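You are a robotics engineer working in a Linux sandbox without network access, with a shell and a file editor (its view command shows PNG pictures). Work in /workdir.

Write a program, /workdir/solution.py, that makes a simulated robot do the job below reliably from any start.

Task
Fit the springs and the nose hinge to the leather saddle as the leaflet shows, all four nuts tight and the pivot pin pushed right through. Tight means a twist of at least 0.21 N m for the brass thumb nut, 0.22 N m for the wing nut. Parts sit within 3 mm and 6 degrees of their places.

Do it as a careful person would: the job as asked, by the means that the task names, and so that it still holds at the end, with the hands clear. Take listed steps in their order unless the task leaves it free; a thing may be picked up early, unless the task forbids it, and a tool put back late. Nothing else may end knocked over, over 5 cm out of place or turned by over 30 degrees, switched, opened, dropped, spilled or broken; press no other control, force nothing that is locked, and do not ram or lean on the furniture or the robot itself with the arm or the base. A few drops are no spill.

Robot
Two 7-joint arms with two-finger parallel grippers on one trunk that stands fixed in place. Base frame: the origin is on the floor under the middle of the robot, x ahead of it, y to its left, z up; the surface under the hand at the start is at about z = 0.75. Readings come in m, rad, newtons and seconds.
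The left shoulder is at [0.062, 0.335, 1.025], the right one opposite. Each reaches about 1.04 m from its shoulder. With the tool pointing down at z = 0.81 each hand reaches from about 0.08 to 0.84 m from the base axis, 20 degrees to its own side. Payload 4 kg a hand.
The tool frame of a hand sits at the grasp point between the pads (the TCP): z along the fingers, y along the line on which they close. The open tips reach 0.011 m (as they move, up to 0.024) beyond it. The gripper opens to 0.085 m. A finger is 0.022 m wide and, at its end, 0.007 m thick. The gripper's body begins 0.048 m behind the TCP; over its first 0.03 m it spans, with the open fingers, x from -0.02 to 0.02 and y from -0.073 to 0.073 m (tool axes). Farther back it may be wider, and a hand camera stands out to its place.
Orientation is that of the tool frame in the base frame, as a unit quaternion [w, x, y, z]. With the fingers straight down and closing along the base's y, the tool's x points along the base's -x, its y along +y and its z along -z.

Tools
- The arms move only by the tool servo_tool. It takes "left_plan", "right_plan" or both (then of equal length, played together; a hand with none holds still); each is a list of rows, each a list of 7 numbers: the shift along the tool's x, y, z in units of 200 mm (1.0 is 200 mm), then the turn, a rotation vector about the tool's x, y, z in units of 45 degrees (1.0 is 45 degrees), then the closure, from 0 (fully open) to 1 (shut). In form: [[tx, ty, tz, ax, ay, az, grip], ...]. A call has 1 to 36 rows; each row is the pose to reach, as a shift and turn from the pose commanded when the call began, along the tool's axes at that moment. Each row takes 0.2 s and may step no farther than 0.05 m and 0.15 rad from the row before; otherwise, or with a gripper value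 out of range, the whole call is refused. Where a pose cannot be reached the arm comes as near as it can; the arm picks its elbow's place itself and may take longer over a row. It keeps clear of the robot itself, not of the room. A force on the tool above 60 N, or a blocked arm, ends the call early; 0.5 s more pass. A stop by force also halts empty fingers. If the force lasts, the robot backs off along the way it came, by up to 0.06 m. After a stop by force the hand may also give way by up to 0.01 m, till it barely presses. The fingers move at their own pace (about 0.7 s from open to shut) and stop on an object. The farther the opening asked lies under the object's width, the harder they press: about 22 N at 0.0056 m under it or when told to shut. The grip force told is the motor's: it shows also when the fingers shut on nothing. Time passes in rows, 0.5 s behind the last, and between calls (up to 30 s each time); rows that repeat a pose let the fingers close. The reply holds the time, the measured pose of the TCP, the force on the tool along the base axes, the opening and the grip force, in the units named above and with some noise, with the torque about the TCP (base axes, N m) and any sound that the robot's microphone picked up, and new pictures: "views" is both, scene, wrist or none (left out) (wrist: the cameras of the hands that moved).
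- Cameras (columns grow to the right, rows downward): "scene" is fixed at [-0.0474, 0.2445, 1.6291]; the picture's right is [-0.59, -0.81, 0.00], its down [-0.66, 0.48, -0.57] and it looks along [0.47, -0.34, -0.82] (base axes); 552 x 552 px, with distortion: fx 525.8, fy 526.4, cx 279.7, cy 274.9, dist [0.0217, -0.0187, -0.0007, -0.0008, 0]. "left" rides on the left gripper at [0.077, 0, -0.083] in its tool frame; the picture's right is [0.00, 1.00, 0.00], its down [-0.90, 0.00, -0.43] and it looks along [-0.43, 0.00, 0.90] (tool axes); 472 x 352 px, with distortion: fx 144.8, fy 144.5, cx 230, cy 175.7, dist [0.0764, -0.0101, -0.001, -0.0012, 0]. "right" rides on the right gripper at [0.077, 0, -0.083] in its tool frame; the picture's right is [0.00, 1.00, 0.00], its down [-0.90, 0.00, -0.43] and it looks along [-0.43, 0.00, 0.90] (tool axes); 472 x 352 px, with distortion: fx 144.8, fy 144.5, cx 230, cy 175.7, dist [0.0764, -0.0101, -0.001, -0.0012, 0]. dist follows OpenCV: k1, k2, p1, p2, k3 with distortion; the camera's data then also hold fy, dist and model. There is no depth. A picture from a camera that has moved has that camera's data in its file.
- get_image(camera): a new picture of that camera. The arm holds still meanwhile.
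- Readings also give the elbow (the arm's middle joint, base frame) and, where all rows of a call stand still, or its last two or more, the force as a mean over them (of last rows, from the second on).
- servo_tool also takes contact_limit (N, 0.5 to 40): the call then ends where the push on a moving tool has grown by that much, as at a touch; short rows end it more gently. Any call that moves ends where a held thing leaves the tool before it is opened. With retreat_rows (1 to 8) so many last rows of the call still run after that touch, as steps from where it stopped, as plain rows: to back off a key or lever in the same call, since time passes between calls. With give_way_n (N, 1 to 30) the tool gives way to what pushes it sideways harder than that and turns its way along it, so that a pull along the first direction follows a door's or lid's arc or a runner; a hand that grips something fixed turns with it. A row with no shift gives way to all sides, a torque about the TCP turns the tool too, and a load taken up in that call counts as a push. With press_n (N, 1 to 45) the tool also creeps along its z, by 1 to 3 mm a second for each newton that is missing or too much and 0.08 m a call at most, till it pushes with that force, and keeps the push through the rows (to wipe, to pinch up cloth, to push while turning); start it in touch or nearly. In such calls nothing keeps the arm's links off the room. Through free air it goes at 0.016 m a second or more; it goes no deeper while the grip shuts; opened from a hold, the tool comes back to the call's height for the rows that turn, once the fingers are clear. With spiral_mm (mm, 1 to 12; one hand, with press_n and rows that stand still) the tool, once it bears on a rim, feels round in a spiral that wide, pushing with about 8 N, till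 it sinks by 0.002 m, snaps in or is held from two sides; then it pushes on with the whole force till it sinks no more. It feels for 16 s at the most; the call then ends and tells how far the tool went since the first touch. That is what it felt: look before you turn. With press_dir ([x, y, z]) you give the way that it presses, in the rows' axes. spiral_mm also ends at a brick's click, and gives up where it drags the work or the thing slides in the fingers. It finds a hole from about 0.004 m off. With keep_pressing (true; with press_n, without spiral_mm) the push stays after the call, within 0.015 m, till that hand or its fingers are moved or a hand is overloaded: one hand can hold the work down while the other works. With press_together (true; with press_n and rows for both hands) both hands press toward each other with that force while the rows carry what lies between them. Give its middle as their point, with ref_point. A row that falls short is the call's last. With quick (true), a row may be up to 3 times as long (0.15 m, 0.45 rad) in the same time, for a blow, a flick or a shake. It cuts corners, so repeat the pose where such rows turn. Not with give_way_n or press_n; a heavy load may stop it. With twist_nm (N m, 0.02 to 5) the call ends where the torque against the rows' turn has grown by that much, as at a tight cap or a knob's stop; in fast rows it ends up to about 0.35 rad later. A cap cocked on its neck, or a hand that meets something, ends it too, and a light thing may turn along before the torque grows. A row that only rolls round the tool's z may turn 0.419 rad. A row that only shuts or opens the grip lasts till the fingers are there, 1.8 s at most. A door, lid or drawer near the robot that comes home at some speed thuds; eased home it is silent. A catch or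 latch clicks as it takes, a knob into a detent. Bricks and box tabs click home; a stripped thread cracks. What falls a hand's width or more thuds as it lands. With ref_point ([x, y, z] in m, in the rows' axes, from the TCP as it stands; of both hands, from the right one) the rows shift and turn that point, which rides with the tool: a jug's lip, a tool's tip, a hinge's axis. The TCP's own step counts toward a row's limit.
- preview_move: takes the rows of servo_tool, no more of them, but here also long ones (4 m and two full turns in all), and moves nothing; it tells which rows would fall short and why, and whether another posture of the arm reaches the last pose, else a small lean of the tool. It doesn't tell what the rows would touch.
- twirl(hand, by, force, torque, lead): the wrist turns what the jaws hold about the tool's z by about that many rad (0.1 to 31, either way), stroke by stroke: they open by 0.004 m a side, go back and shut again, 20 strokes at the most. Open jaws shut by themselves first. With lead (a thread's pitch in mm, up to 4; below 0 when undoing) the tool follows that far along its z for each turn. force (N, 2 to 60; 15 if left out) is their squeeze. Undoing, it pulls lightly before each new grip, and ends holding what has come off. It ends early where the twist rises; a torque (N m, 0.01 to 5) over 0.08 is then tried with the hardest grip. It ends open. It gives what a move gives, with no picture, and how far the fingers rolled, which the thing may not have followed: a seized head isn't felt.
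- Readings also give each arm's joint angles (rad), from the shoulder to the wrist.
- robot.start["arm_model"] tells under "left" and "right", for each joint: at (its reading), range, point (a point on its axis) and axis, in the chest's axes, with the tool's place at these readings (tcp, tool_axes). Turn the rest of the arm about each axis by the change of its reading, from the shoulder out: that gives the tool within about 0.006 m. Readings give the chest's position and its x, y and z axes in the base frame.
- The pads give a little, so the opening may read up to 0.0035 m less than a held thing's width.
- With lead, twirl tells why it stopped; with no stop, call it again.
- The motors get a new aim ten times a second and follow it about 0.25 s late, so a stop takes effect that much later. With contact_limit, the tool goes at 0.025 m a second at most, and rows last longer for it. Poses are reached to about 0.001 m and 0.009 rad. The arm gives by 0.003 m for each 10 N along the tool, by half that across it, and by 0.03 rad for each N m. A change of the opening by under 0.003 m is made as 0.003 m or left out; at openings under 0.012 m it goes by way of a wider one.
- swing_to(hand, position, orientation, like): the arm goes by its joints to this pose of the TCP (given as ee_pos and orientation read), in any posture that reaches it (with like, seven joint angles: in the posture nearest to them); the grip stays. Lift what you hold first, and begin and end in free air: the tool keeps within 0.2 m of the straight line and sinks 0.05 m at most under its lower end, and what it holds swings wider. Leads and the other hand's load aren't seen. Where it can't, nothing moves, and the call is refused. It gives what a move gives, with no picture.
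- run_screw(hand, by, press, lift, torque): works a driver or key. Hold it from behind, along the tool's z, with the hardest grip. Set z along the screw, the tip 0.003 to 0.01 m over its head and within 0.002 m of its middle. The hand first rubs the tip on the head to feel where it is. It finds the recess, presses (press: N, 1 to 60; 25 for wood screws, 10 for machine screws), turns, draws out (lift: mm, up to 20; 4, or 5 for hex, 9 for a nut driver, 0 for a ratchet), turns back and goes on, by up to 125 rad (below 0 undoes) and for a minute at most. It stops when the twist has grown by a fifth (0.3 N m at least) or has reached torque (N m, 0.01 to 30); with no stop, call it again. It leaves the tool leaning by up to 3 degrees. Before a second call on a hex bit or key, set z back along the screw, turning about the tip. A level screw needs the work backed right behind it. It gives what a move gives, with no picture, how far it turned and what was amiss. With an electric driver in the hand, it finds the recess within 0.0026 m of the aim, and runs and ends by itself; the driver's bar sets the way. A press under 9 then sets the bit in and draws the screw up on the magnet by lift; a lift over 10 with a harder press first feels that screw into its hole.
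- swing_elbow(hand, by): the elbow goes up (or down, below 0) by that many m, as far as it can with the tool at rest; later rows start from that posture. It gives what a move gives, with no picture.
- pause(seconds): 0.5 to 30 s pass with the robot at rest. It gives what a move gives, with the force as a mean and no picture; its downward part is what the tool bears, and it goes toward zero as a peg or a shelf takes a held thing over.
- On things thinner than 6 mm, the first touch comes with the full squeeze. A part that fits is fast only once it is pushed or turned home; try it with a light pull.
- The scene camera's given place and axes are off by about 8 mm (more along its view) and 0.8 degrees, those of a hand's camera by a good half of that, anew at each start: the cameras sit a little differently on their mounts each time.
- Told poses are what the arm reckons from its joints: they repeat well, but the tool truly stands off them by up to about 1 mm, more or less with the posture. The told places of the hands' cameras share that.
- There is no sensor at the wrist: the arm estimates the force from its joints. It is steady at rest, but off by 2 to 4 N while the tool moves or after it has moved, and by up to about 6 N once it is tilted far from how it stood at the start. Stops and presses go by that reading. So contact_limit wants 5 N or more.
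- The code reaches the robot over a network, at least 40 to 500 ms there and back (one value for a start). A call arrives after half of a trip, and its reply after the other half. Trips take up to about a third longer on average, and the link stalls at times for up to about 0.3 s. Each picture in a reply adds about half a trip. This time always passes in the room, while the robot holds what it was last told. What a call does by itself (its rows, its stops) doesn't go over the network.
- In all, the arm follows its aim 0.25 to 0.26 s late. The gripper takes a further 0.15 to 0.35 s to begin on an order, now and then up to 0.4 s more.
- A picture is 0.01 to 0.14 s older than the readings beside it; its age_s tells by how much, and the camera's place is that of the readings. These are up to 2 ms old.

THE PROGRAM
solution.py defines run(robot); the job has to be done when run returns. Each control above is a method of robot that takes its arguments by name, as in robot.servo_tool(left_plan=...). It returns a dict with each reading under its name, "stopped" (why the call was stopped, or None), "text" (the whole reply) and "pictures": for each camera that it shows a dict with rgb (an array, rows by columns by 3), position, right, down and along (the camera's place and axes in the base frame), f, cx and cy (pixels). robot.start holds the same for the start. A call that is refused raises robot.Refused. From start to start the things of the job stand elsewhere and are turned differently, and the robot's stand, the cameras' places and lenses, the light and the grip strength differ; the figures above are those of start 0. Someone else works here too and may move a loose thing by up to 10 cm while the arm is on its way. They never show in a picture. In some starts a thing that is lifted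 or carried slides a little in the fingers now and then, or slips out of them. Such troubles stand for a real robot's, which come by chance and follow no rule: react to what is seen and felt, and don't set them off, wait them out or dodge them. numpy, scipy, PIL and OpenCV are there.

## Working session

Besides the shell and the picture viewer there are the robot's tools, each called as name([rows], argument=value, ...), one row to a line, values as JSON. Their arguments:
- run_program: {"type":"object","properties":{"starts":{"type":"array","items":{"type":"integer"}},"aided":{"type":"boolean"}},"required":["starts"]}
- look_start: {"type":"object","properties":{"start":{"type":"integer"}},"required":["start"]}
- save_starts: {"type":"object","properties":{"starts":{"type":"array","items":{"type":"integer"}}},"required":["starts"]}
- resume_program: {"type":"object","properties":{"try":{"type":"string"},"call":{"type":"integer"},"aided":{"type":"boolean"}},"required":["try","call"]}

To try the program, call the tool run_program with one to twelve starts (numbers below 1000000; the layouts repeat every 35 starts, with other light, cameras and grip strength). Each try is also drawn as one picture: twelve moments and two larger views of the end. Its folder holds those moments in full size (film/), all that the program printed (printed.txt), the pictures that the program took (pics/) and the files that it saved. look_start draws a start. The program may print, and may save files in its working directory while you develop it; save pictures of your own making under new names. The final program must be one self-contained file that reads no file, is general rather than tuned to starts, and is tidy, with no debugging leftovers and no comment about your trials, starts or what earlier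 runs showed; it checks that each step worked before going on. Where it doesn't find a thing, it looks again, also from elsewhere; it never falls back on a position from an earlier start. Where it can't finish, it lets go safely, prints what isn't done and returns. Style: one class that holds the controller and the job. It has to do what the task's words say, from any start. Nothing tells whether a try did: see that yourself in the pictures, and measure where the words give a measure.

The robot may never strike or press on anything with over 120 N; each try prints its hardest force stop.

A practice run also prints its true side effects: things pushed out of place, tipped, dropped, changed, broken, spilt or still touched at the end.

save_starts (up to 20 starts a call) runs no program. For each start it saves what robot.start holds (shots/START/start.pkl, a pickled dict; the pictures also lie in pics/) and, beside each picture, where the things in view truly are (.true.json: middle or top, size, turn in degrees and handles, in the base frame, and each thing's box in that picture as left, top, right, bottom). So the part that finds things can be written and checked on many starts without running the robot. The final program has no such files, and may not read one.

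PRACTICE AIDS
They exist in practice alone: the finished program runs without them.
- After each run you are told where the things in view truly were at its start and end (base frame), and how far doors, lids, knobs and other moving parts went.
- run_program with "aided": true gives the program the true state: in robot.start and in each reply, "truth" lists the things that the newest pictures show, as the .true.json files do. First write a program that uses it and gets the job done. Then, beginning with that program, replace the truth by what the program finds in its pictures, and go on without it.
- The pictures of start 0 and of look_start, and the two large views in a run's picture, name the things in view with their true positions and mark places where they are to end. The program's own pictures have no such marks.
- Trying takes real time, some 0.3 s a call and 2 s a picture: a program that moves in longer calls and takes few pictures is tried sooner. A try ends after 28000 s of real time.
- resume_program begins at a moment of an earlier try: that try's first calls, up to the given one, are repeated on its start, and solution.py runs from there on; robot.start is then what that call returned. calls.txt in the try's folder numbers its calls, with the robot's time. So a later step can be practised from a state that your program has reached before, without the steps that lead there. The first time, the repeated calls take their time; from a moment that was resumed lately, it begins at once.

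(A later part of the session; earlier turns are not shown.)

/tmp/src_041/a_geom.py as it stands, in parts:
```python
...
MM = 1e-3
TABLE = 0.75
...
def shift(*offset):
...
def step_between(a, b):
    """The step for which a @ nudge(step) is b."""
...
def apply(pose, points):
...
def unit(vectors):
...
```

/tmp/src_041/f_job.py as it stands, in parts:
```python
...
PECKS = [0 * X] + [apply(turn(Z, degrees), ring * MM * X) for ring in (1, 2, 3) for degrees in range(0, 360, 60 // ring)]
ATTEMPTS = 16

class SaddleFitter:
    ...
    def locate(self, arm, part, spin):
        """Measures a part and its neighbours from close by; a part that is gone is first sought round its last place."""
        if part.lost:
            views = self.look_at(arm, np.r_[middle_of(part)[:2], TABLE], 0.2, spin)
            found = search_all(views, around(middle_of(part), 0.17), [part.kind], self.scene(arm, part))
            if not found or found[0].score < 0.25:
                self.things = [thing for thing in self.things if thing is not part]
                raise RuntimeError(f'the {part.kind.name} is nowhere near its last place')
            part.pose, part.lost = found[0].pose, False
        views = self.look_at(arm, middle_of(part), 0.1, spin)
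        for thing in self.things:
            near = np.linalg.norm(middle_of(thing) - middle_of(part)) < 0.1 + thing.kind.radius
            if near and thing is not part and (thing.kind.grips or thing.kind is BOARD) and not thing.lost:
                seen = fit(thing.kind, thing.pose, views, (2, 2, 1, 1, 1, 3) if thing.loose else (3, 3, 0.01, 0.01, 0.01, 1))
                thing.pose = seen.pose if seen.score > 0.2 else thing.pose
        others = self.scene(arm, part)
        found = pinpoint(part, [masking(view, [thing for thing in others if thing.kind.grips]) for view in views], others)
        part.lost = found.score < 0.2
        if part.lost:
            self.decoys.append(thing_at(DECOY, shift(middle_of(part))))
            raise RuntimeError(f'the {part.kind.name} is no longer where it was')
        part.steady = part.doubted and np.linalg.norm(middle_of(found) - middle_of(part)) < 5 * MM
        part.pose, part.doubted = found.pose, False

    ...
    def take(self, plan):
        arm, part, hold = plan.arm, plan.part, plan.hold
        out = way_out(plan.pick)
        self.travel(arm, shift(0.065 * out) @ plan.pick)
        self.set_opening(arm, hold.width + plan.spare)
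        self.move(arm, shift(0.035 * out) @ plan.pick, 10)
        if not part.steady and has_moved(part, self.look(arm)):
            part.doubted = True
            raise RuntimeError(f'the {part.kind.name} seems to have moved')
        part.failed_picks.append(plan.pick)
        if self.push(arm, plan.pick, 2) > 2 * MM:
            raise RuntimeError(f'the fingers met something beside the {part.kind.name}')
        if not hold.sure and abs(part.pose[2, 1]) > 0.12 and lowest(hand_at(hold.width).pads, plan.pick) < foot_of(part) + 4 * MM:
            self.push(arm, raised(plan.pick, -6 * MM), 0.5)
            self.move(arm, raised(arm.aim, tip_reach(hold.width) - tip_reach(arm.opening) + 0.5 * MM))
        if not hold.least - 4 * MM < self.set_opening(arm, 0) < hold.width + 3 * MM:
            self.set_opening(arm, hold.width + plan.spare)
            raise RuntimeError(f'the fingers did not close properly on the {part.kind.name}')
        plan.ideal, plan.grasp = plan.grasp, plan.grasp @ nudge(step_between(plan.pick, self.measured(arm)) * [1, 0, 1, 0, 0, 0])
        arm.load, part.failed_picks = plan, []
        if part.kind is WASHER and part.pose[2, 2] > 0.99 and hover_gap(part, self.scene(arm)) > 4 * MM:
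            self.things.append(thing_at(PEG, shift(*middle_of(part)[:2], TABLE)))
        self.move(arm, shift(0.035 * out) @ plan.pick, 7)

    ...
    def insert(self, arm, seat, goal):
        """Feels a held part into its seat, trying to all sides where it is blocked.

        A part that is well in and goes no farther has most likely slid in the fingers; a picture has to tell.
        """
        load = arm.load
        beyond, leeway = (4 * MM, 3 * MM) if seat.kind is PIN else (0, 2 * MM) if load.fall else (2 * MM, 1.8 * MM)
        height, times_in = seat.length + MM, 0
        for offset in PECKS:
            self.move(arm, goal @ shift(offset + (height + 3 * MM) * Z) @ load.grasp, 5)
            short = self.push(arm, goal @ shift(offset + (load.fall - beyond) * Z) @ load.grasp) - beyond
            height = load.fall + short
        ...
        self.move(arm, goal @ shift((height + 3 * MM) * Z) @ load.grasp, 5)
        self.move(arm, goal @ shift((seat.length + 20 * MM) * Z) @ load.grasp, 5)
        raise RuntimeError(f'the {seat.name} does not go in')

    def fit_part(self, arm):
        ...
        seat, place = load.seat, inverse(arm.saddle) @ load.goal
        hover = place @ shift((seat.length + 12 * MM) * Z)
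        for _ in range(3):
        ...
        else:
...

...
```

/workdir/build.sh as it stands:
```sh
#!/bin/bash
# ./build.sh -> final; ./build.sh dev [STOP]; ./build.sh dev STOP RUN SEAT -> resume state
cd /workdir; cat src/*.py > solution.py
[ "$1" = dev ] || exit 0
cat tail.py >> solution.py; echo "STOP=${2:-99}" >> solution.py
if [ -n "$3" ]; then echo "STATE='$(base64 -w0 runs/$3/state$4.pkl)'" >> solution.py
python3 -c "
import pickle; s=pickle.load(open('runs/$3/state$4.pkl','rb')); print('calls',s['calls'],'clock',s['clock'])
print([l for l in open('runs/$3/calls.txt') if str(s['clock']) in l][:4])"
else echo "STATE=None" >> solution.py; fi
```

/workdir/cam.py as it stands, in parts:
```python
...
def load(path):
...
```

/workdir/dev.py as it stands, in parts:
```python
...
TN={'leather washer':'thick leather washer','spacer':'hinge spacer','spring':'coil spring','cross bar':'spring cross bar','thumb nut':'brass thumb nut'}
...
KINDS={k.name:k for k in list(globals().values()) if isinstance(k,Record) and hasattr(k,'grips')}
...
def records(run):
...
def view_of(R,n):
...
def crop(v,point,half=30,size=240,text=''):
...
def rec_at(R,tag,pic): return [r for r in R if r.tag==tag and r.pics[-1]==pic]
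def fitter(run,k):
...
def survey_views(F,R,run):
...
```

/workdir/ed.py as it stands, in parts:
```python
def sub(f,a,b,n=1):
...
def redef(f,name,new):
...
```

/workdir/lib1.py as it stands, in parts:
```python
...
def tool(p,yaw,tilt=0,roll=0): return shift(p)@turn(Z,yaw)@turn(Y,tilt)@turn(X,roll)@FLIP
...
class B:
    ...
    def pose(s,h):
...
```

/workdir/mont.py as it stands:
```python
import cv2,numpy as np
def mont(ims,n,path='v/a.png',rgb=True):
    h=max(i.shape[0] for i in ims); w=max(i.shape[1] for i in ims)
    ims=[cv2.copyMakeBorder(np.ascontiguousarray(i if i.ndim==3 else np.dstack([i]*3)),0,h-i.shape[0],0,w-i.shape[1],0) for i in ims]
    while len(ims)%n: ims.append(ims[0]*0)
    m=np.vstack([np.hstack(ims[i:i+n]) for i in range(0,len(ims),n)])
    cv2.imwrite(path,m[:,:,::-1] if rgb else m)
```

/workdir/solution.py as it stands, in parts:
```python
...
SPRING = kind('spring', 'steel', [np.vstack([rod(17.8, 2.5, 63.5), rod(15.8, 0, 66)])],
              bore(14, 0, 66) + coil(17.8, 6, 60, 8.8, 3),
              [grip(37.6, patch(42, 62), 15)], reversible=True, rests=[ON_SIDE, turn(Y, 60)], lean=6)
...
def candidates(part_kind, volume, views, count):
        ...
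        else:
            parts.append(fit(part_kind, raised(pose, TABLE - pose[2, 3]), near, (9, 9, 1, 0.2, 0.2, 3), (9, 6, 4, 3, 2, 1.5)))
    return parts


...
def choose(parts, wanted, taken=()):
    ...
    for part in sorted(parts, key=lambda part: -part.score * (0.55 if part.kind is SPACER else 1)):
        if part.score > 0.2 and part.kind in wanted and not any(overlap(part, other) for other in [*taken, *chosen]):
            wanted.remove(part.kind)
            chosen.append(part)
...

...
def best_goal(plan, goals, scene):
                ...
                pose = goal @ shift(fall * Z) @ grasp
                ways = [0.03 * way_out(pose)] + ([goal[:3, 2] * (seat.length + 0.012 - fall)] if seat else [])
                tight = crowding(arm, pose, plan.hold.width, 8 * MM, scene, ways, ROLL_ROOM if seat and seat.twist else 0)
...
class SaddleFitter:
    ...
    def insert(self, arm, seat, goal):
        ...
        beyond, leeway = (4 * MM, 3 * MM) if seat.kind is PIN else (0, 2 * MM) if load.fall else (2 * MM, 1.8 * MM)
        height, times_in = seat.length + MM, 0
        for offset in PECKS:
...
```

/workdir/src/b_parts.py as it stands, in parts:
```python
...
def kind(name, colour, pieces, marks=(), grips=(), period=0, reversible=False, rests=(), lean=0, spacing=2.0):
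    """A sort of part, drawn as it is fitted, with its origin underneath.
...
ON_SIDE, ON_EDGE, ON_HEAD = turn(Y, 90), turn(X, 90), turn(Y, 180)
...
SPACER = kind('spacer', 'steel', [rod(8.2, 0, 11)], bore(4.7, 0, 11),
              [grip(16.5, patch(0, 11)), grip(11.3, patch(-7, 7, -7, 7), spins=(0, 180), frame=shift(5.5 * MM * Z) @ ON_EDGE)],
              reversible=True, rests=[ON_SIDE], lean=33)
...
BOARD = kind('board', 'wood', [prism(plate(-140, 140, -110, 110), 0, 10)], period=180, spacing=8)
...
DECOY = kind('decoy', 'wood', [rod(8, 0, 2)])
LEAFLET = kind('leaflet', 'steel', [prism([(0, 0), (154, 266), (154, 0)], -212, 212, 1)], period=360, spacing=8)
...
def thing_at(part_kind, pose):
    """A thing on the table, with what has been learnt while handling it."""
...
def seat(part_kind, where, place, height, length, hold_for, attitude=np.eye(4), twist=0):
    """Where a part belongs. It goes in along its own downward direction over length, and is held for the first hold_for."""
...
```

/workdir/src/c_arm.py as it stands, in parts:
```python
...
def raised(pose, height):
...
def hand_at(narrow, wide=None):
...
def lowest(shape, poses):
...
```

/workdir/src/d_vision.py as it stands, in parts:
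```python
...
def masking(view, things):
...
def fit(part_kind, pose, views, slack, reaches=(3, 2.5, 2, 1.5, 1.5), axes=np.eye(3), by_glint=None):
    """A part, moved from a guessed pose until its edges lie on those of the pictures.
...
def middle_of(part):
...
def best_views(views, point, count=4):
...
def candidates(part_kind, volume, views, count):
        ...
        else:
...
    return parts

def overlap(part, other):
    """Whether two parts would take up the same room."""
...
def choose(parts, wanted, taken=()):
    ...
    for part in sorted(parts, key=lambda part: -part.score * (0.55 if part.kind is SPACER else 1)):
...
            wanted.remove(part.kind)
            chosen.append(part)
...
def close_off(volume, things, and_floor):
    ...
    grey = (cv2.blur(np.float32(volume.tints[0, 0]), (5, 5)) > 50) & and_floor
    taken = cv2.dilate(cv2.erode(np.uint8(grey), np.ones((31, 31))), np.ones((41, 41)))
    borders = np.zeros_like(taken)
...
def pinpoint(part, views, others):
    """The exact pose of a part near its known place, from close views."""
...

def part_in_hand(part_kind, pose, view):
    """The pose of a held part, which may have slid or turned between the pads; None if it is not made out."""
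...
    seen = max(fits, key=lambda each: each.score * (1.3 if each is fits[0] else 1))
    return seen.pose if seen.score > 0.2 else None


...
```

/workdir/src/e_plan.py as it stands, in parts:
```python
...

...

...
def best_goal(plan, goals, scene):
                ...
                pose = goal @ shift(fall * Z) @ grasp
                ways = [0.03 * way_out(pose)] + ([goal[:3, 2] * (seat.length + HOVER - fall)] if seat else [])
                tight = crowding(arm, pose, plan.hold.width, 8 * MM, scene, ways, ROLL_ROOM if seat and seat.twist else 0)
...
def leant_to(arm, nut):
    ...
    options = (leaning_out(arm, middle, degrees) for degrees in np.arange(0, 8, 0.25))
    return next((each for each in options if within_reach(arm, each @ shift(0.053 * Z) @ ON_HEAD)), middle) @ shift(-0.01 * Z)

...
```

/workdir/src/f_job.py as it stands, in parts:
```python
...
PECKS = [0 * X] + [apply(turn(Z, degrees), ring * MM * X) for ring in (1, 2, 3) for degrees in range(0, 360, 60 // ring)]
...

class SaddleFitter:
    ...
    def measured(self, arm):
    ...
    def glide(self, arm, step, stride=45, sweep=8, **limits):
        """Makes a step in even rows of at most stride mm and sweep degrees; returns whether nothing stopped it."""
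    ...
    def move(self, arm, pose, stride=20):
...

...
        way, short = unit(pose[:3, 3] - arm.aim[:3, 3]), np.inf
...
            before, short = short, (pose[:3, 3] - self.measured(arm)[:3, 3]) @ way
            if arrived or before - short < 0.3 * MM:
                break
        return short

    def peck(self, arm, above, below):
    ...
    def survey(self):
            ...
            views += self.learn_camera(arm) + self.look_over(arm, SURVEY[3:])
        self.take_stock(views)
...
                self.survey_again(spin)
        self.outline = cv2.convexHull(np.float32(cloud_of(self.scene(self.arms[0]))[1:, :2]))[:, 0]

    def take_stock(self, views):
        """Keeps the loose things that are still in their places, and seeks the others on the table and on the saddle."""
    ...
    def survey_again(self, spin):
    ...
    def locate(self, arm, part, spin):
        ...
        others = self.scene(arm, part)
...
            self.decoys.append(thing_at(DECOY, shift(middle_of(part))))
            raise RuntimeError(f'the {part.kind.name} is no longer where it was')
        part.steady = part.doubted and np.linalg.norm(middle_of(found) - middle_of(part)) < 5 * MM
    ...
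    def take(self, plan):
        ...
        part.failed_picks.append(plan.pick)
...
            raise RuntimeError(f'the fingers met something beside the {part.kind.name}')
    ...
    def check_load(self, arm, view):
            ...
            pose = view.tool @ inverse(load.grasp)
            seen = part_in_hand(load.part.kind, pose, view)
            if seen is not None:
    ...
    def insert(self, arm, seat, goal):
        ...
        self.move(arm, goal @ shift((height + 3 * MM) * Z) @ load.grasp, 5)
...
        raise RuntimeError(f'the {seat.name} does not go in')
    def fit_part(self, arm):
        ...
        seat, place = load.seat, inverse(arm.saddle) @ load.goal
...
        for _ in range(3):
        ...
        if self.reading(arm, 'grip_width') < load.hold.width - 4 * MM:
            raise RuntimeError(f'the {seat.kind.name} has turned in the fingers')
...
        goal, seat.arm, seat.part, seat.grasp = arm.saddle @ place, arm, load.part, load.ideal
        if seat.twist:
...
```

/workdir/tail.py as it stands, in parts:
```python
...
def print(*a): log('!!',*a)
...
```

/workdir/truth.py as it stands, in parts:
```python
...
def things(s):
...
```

```bash
cd /workdir; grep -h "push take" runs/041_start{70,71,73,75,77,78,79,81,82,83,85}/log.txt | awk '{print $8}' | sort | uniq -c | tr '\n' ';'; grep -h "pinpoint spacer" runs/041_start{75,78}/log.txt | cut -c1-120
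cat > e1.py <<'E'
from ed import *
sub('d','''            parts.append(fit(part_kind, raised(pose, TABLE - pose[2, 3]), near, (9, 9, 1, 0.2, 0.2, 3), (9, 6, 4, 3, 2, 1.5)))
''','''            asides = np.linspace(-0.06, 0.06, 7) if part_kind is LEAFLET else [0]
            parts += [fit(part_kind, raised(pose, TABLE - pose[2, 3]) @ shift(aside * Y), near,
                          (9, 9, 1, 0.2, 0.2, 3), (9, 6, 4, 3, 2, 1.5)) for aside in asides]
''')
sub('d','''        if part.score > 0.2 and part.kind in wanted and not any(overlap(part, other) for other in [*taken, *chosen]):
''','''        likely = part.score > (0.14 if part.kind is SPACER else 0.2)
        if likely and part.kind in wanted and not any(overlap(part, other) for other in [*taken, *chosen]):
''')
redef('d','part_in_hand','''def part_in_hand(part_kind, pose, view):
    """The pose of a held part, which may have slid or turned between the pads; None if it is not made out."""
    covered = apply(pose, part_kind.corners)[:, 2].max() - lowest(hand_at(view.opening).pads, view.tool)
    fits = [fit(part_kind, raised(pose, -drop), [view], (2, 1, 1, 0.3, 2, 0.3), axes=view.tool[:3, :3])
            for drop in np.arange(0, np.clip(covered, 7 * MM, 25 * MM), 3 * MM)]
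    seen = max(fits, key=lambda each: each.score * (1.3 if each is fits[0] else 1))
    return seen.pose if seen.score > 0.2 else None
''')
sub('f','''        self.take_stock(views)
        self.outline''','''        self.take_stock(views)
        for spin in (30, -30):
            if sum(thing.kind in (LEAFLET, BOARD) for thing in self.things) < 3:
                self.survey_again(spin)
        self.outline''')
sub('f','''        found = pinpoint(part, [masking(view, [thing for thing in others if thing.kind.grips]) for view in views], others)
        part.lost = found.score < 0.2
        if part.lost:
            self.decoys.append(thing_at(DECOY, shift(middle_of(part))))
''','''        lookalikes = [thing for thing in others if thing.kind.grips or thing.kind is LEAFLET]
        found = pinpoint(part, [masking(view, lookalikes) for view in views], others)
        if found.score < 0.2 or len(part.failed_picks) >= (3 if found.score < 0.35 else 6):
            part.lost, part.failed_picks = True, []
            self.decoys.append(thing_at(DECOY, shift(middle_of(part))))
''')
sub('f',"hover = place @ shift((seat.length + 12 * MM) * Z)","hover = place @ shift((seat.length + HOVER) * Z)")
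sub('f',"self.move(arm, goal @ shift((seat.length + 20 * MM) * Z) @ load.grasp, 5)","self.move(arm, goal @ shift((seat.length + HOVER) * Z) @ load.grasp, 5)")
sub('e',"(seat.length + 0.012 - fall)","(seat.length + HOVER - fall)")
sub('e',"SHOVE = 0.02","HOVER, SHOVE = 0.022, 0.02")
sub('e',"shift(0.05 * Z) @ ON_HEAD","shift(0.053 * Z) @ ON_HEAD")
sub('f','''            raise RuntimeError(f'the {seat.kind.name} has turned in the fingers')
''','''            raise RuntimeError(f'the {seat.kind.name} has turned in the fingers')
        if np.linalg.norm(step_between(load.ideal, load.grasp)[:3]) > 12:
            raise RuntimeError(f'the {seat.kind.name} has slid to the fingertips')
''')
sub('f',"ATTEMPTS = 16","ATTEMPTS = 20")
redef('f','push','''    def push(self, arm, pose, stride=1, stops=30):
        """Feels the way to a pose in a straight line, going on after stops that give way; returns how far short it stays."""
        way, short = unit(pose[:3, 3] - arm.aim[:3, 3]), np.inf
        for _ in range(stops):
            arrived = self.glide(arm, step_between(arm.aim, pose), stride, contact_limit=5)
            before, short = short, (pose[:3, 3] - self.measured(arm)[:3, 3]) @ way
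            if arrived or before - short < 0.3 * MM:
                break
        return short
''')
sub('f',"if self.push(arm, plan.pick, 2) > 2 * MM:","if self.push(arm, plan.pick, 2, stops=3) > 2 * MM:")
E
python e1.py; grep -n "force=" src/f_job.py
cat > /tmp/r9.py <<'E'
exec(open('/workdir/dev.py').read())
E=collections.defaultdict(list)
for d in sorted(glob.glob('runs/041_*'))[int(sys.argv[1])::2]:
    run=d[5:]; R=records(run); n=0
    for r in R:
        if r.tag=='inhand':
            n+=r.kind=='thumb nut'
            if n>4: break
            k=KINDS[r.kind]; v=view_of(R,r.pics[0]); g=apply(r.guess,k.middle)
            T=[t for t in v.truth if t['name']==TN.get(r.kind,r.kind) and np.linalg.norm(t['centre']-g)<.03]
            if not T: continue
            t=min(T,key=lambda t:np.linalg.norm(t['centre']-g)); p=part_in_hand(k,r.guess,v)
            e=(apply(r.guess if p is None else p,k.middle)-t['centre'])@v.tool[:3,:3]*1e3; tr=(t['centre']-g)@v.tool[:3,:3]*1e3
            E[r.kind].append(e)
            if np.abs(e).max()>3.2 or np.abs(tr).max()>3.2: print(run[-2:],r.kind,v.n,'true slide',tr.round(1),'err',e.round(1),p is None)
for k,e in E.items(): print(k,len(e),np.median(e,0).round(1),np.std(e,0).round(1))
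E
python /tmp/r9.py 0 > /tmp/o0 & python /tmp/r9.py 1; wait; cat /tmp/o0
```

```text
    272 1;     10 2;      1 3;112 255   pinpoint spacer 0.43 [673.5 208.4 758.2] tilt 90 roll 0 err[-0.5  0.4  0.2] truetilt 90 pic 29
145 342   pinpoint spacer 0.61 [714.8 213.  755.5] tilt 0 roll -0 err[-0.2 -1.   0.5] truetilt 0 pic 34
181 418   pinpoint spacer 0.44 [624.1 345.  758.2] tilt 90 roll -0 err[-1.9 -0.   0.2] truetilt 90 pic 43
108 251   pinpoint spacer 0.50 [426.1  72.6 758.2] tilt 90 roll -0 err[ 2.1 -0.4  0.2] truetilt 90 pic 29
143 319   pinpoint spacer 0.47 [403.1 227.7 755.5] tilt 0 roll 0 err[2.1 0.7 0.5] truetilt 0 pic 35
599:            self.readings = self.robot.twirl(hand=arm.side, by=3, force=60, torque=torque, lead=PITCH / MM)
75 cross bar 123 true slide [-1.3  0.1  4.9] err [-0.2 -0.5 -1.4] False
82 spring 89 true slide [-7.1  0.3 -6.9] err [ 6.9 -0.3  7.5] False
leather washer 22 [-0.3  0.3  1.2] [0.9 1.  0.5]
spacer 12 [0.3 0.2 0. ] [0.7 1.1 0.7]
nose hinge 5 [ 0.8 -0.3  0.1] [0.8 0.8 0.4]
pivot block 8 [ 0.4 -0.1 -0.3] [1.2 0.4 0.2]
pivot pin 5 [0.6 0.  1. ] [0.8 0.6 0.4]
spring 10 [-0.6 -0.2  1.3] [2.4 0.6 2. ]
spring cup 10 [ 0.2  0.7 -0.4] [0.8 0.7 0.6]
cross bar 5 [ 0.3  0.6 -0.6] [0.4 1.  0.4]
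thumb nut 17 [ 0.6  0.5 -0.1] [0.9 1.1 0.4]
wing nut 1 [1.1 0.7 0.3] [0. 0. 0.]
77 pivot block 82 true slide [-0.9  1.1 19.9] err [ 1.8  0.8 -2. ] False
77 pivot block 83 true slide [-4.5  2.5 20.2] err [  3.6  -2.6 -20.5] False
79 spring 83 true slide [ 0.2  0.3 -1.6] err [-1.9  0.3 10.1] False
81 cross bar 115 true slide [-0.7 -0.2  4. ] err [-0.6  0.4 -0.9] False
leather washer 24 [-0.7  0.7  1.3] [0.8 1.2 0.5]
spacer 12 [ 1.4  0.8 -0.6] [1.  0.7 0.5]
nose hinge 6 [0.  0.8 0.2] [1.1 0.7 0.4]
wing nut 2 [0.2 1.  0.2] [0.1 0.4 0.2]
pivot block 9 [ 0.5  0.4 -1.3] [1.1 1.1 6.1]
pivot pin 6 [0.1 0.1 0.3] [1.1 0.6 0.6]
spring 12 [0.3 0.1 1.2] [0.9 0.9 2.8]
spring cup 12 [ 1.2  0.  -0.5] [1.  0.7 1. ]
cross bar 6 [ 0.3  0.1 -0.8] [0.9 0.8 0.3]
thumb nut 22 [ 0.1  0.2 -0. ] [0.7 1.  0.5]
```

```bash
cd /workdir; cat > /tmp/r8.py <<'E'
exec(open('/workdir/dev.py').read())
for run in sys.argv[1:]:
    F,R=fitter(run,0); views=survey_views(F,R,run); F.things=[]; t=time.time(); F.take_stock(views)
    tr=[t for v in views for t in v.truth]; bad=[]
    for x in tr:
        k=[k for k in KINDS.values() if TN.get(k.name,k.name)==x['name'] and k.grips]
        if k and min([np.linalg.norm(middle_of(p)-x['centre']) for p in F.things if p.kind is k[0]]+[9])>.012 and (x['name'],x['centre']) not in bad: bad.append((x['name'],x['centre']))
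    print(run,len(F.things),'%.0fs'%(time.time()-t),'missing',bad,F.arms[0].saddle[:2,3])
    if bad: mont([crop(v,np.array(bad[0][1])*1e3,40,200) for v in best_views(views,np.array(bad[0][1]))],4)
E
python /tmp/r8.py 041_start80 & python /tmp/r8.py 034_start54; wait
```

```text
041_start80 22 68s missing [] [ 0.65 -0.12]
034_start54 21 70s missing [('spring cup', [0.374, 0.227, 0.757])] [ 0.65 -0.12]
```

View /workdir/v/a.png

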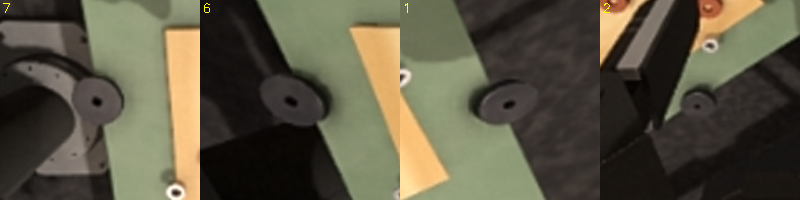

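```bash
cd /workdir; cat > e1.py <<'E'
from ed import *
sub('d',"np.ones((31, 31))), np.ones((41, 41)))","np.ones((31, 31))), np.ones((29, 29)))")
redef('d','part_in_hand','''def part_in_hand(part_kind, pose, view):
    """The pose of a held part, which may have slid or turned between the pads; None if it is not made out."""
    covered = apply(pose, part_kind.corners)[:, 2].max() - lowest(hand_at(view.opening).pads, view.tool)
    fits = [(prior, fit(part_kind, raised(pose, -drop), [view], (2, 1, 1, 0.3, 2, 0.3), axes=view.tool[:3, :3]))
            for drop, prior in zip(np.arange(0, max(covered, 7 * MM), 3 * MM), [1.3, 1, 1] + [0.8] * 6)]
    _, seen = max(fits, key=lambda each: each[0] * each[1].score)
    return seen.pose if seen.score > 0.2 else None
''')
E
python e1.py
python - <<'E'
exec(open('/workdir/dev.py').read())
from truth import things
RO=pickle.load(open('rough.pkl','rb'))
for i in range(35):
    S=RO[i]; S=S if isinstance(S,np.ndarray) and S.shape==(4,4) else [x for x in S if getattr(x,'shape',0)==(4,4)][0]
    L=[(t['name'][-8:],round((t['centre'][0]-S[0,3])*1e3)) for t in things(i) if t['centre'][0]-S[0,3]<-.258]
    if L: print(i,L,end='; ')
for run,n in (('041_start77',82),('041_start77',83),('041_start79',83),('041_start82',89)):
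    R=records(run); r=rec_at(R,'inhand',n)[0]; v=view_of(R,n)
    print('\n',run,n,[round(float(fit(KINDS[r.kind],raised(r.guess,-d*MM),[v],(2,1,1,.3,2,.3),axes=v.tool[:3,:3]).score),2) for d in range(0,25,3)],end='')
E
(python /tmp/r8.py 034_start54 041_start80 041_start70 034_start22 > /tmp/o0 &  python /tmp/r8.py 041_start75 034_start39 033_start8 041_start85; wait; cat /tmp/o0)
```

```text
15 [('ring cup', -258)]; 19 [('ring cup', -266)]; 25 [('e spacer', -261)]; 
 041_start77 82 [0.22, 0.2, 0.17, 0.1, 0.15, 0.22, 0.29, 0.25, 0.21]
 041_start77 83 [0.2, 0.18, 0.17, 0.15, 0.13, 0.15, 0.08, 0.09, 0.08]
 041_start79 83 [0.23, 0.32, 0.34, 0.42, 0.26, 0.25, 0.35, 0.28, 0.27]
 041_start82 89 [0.25, 0.27, 0.25, 0.24, 0.24, 0.28, 0.23, 0.26, 0.24]041_start75 22 66s missing [] [ 0.6  -0.07]
034_start39 22 57s missing [] [0.65 0.03]
033_start8 22 67s missing [] [ 0.65 -0.12]
041_start85 22 64s missing [] [ 0.6  -0.07]
034_start54 22 64s missing [] [ 0.65 -0.12]
041_start80 22 58s missing [] [ 0.65 -0.12]
041_start70 22 68s missing [] [ 0.56 -0.17]
034_start22 22 64s missing [] [ 0.71 -0.17]
```

```bash
cd /workdir; cat > e1.py <<'E'
from ed import *
redef('d','part_in_hand','''def part_in_hand(part_kind, pose, view):
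    """The pose of a held part, which may have slid or turned between the pads; None if it is not made out."""
    covered = apply(pose, part_kind.corners)[:, 2].max() - lowest(hand_at(view.opening).pads, view.tool)
    fits = [fit(part_kind, raised(pose, -drop * MM), [view], (2, 1, 1, 0.3, 2, 0.3), axes=view.tool[:3, :3])
            for drop in np.arange(0, np.clip(covered / MM, 7, 7 if part_kind is SPRING else 25), 3)]
    seen = max(fits, key=lambda each: each.score * (1.25 if each is fits[0] else 1))
    return seen.pose if seen.score > 0.2 else None
''')
sub('f',"height, times_in = seat.length + MM, 0","height, times_in = seat.length + HOVER - 3 * MM, 0")
E
python e1.py; ./build.sh dev 99; python -c "import ast;ast.parse(open('solution.py').read())"
```

```text
(no output)
```

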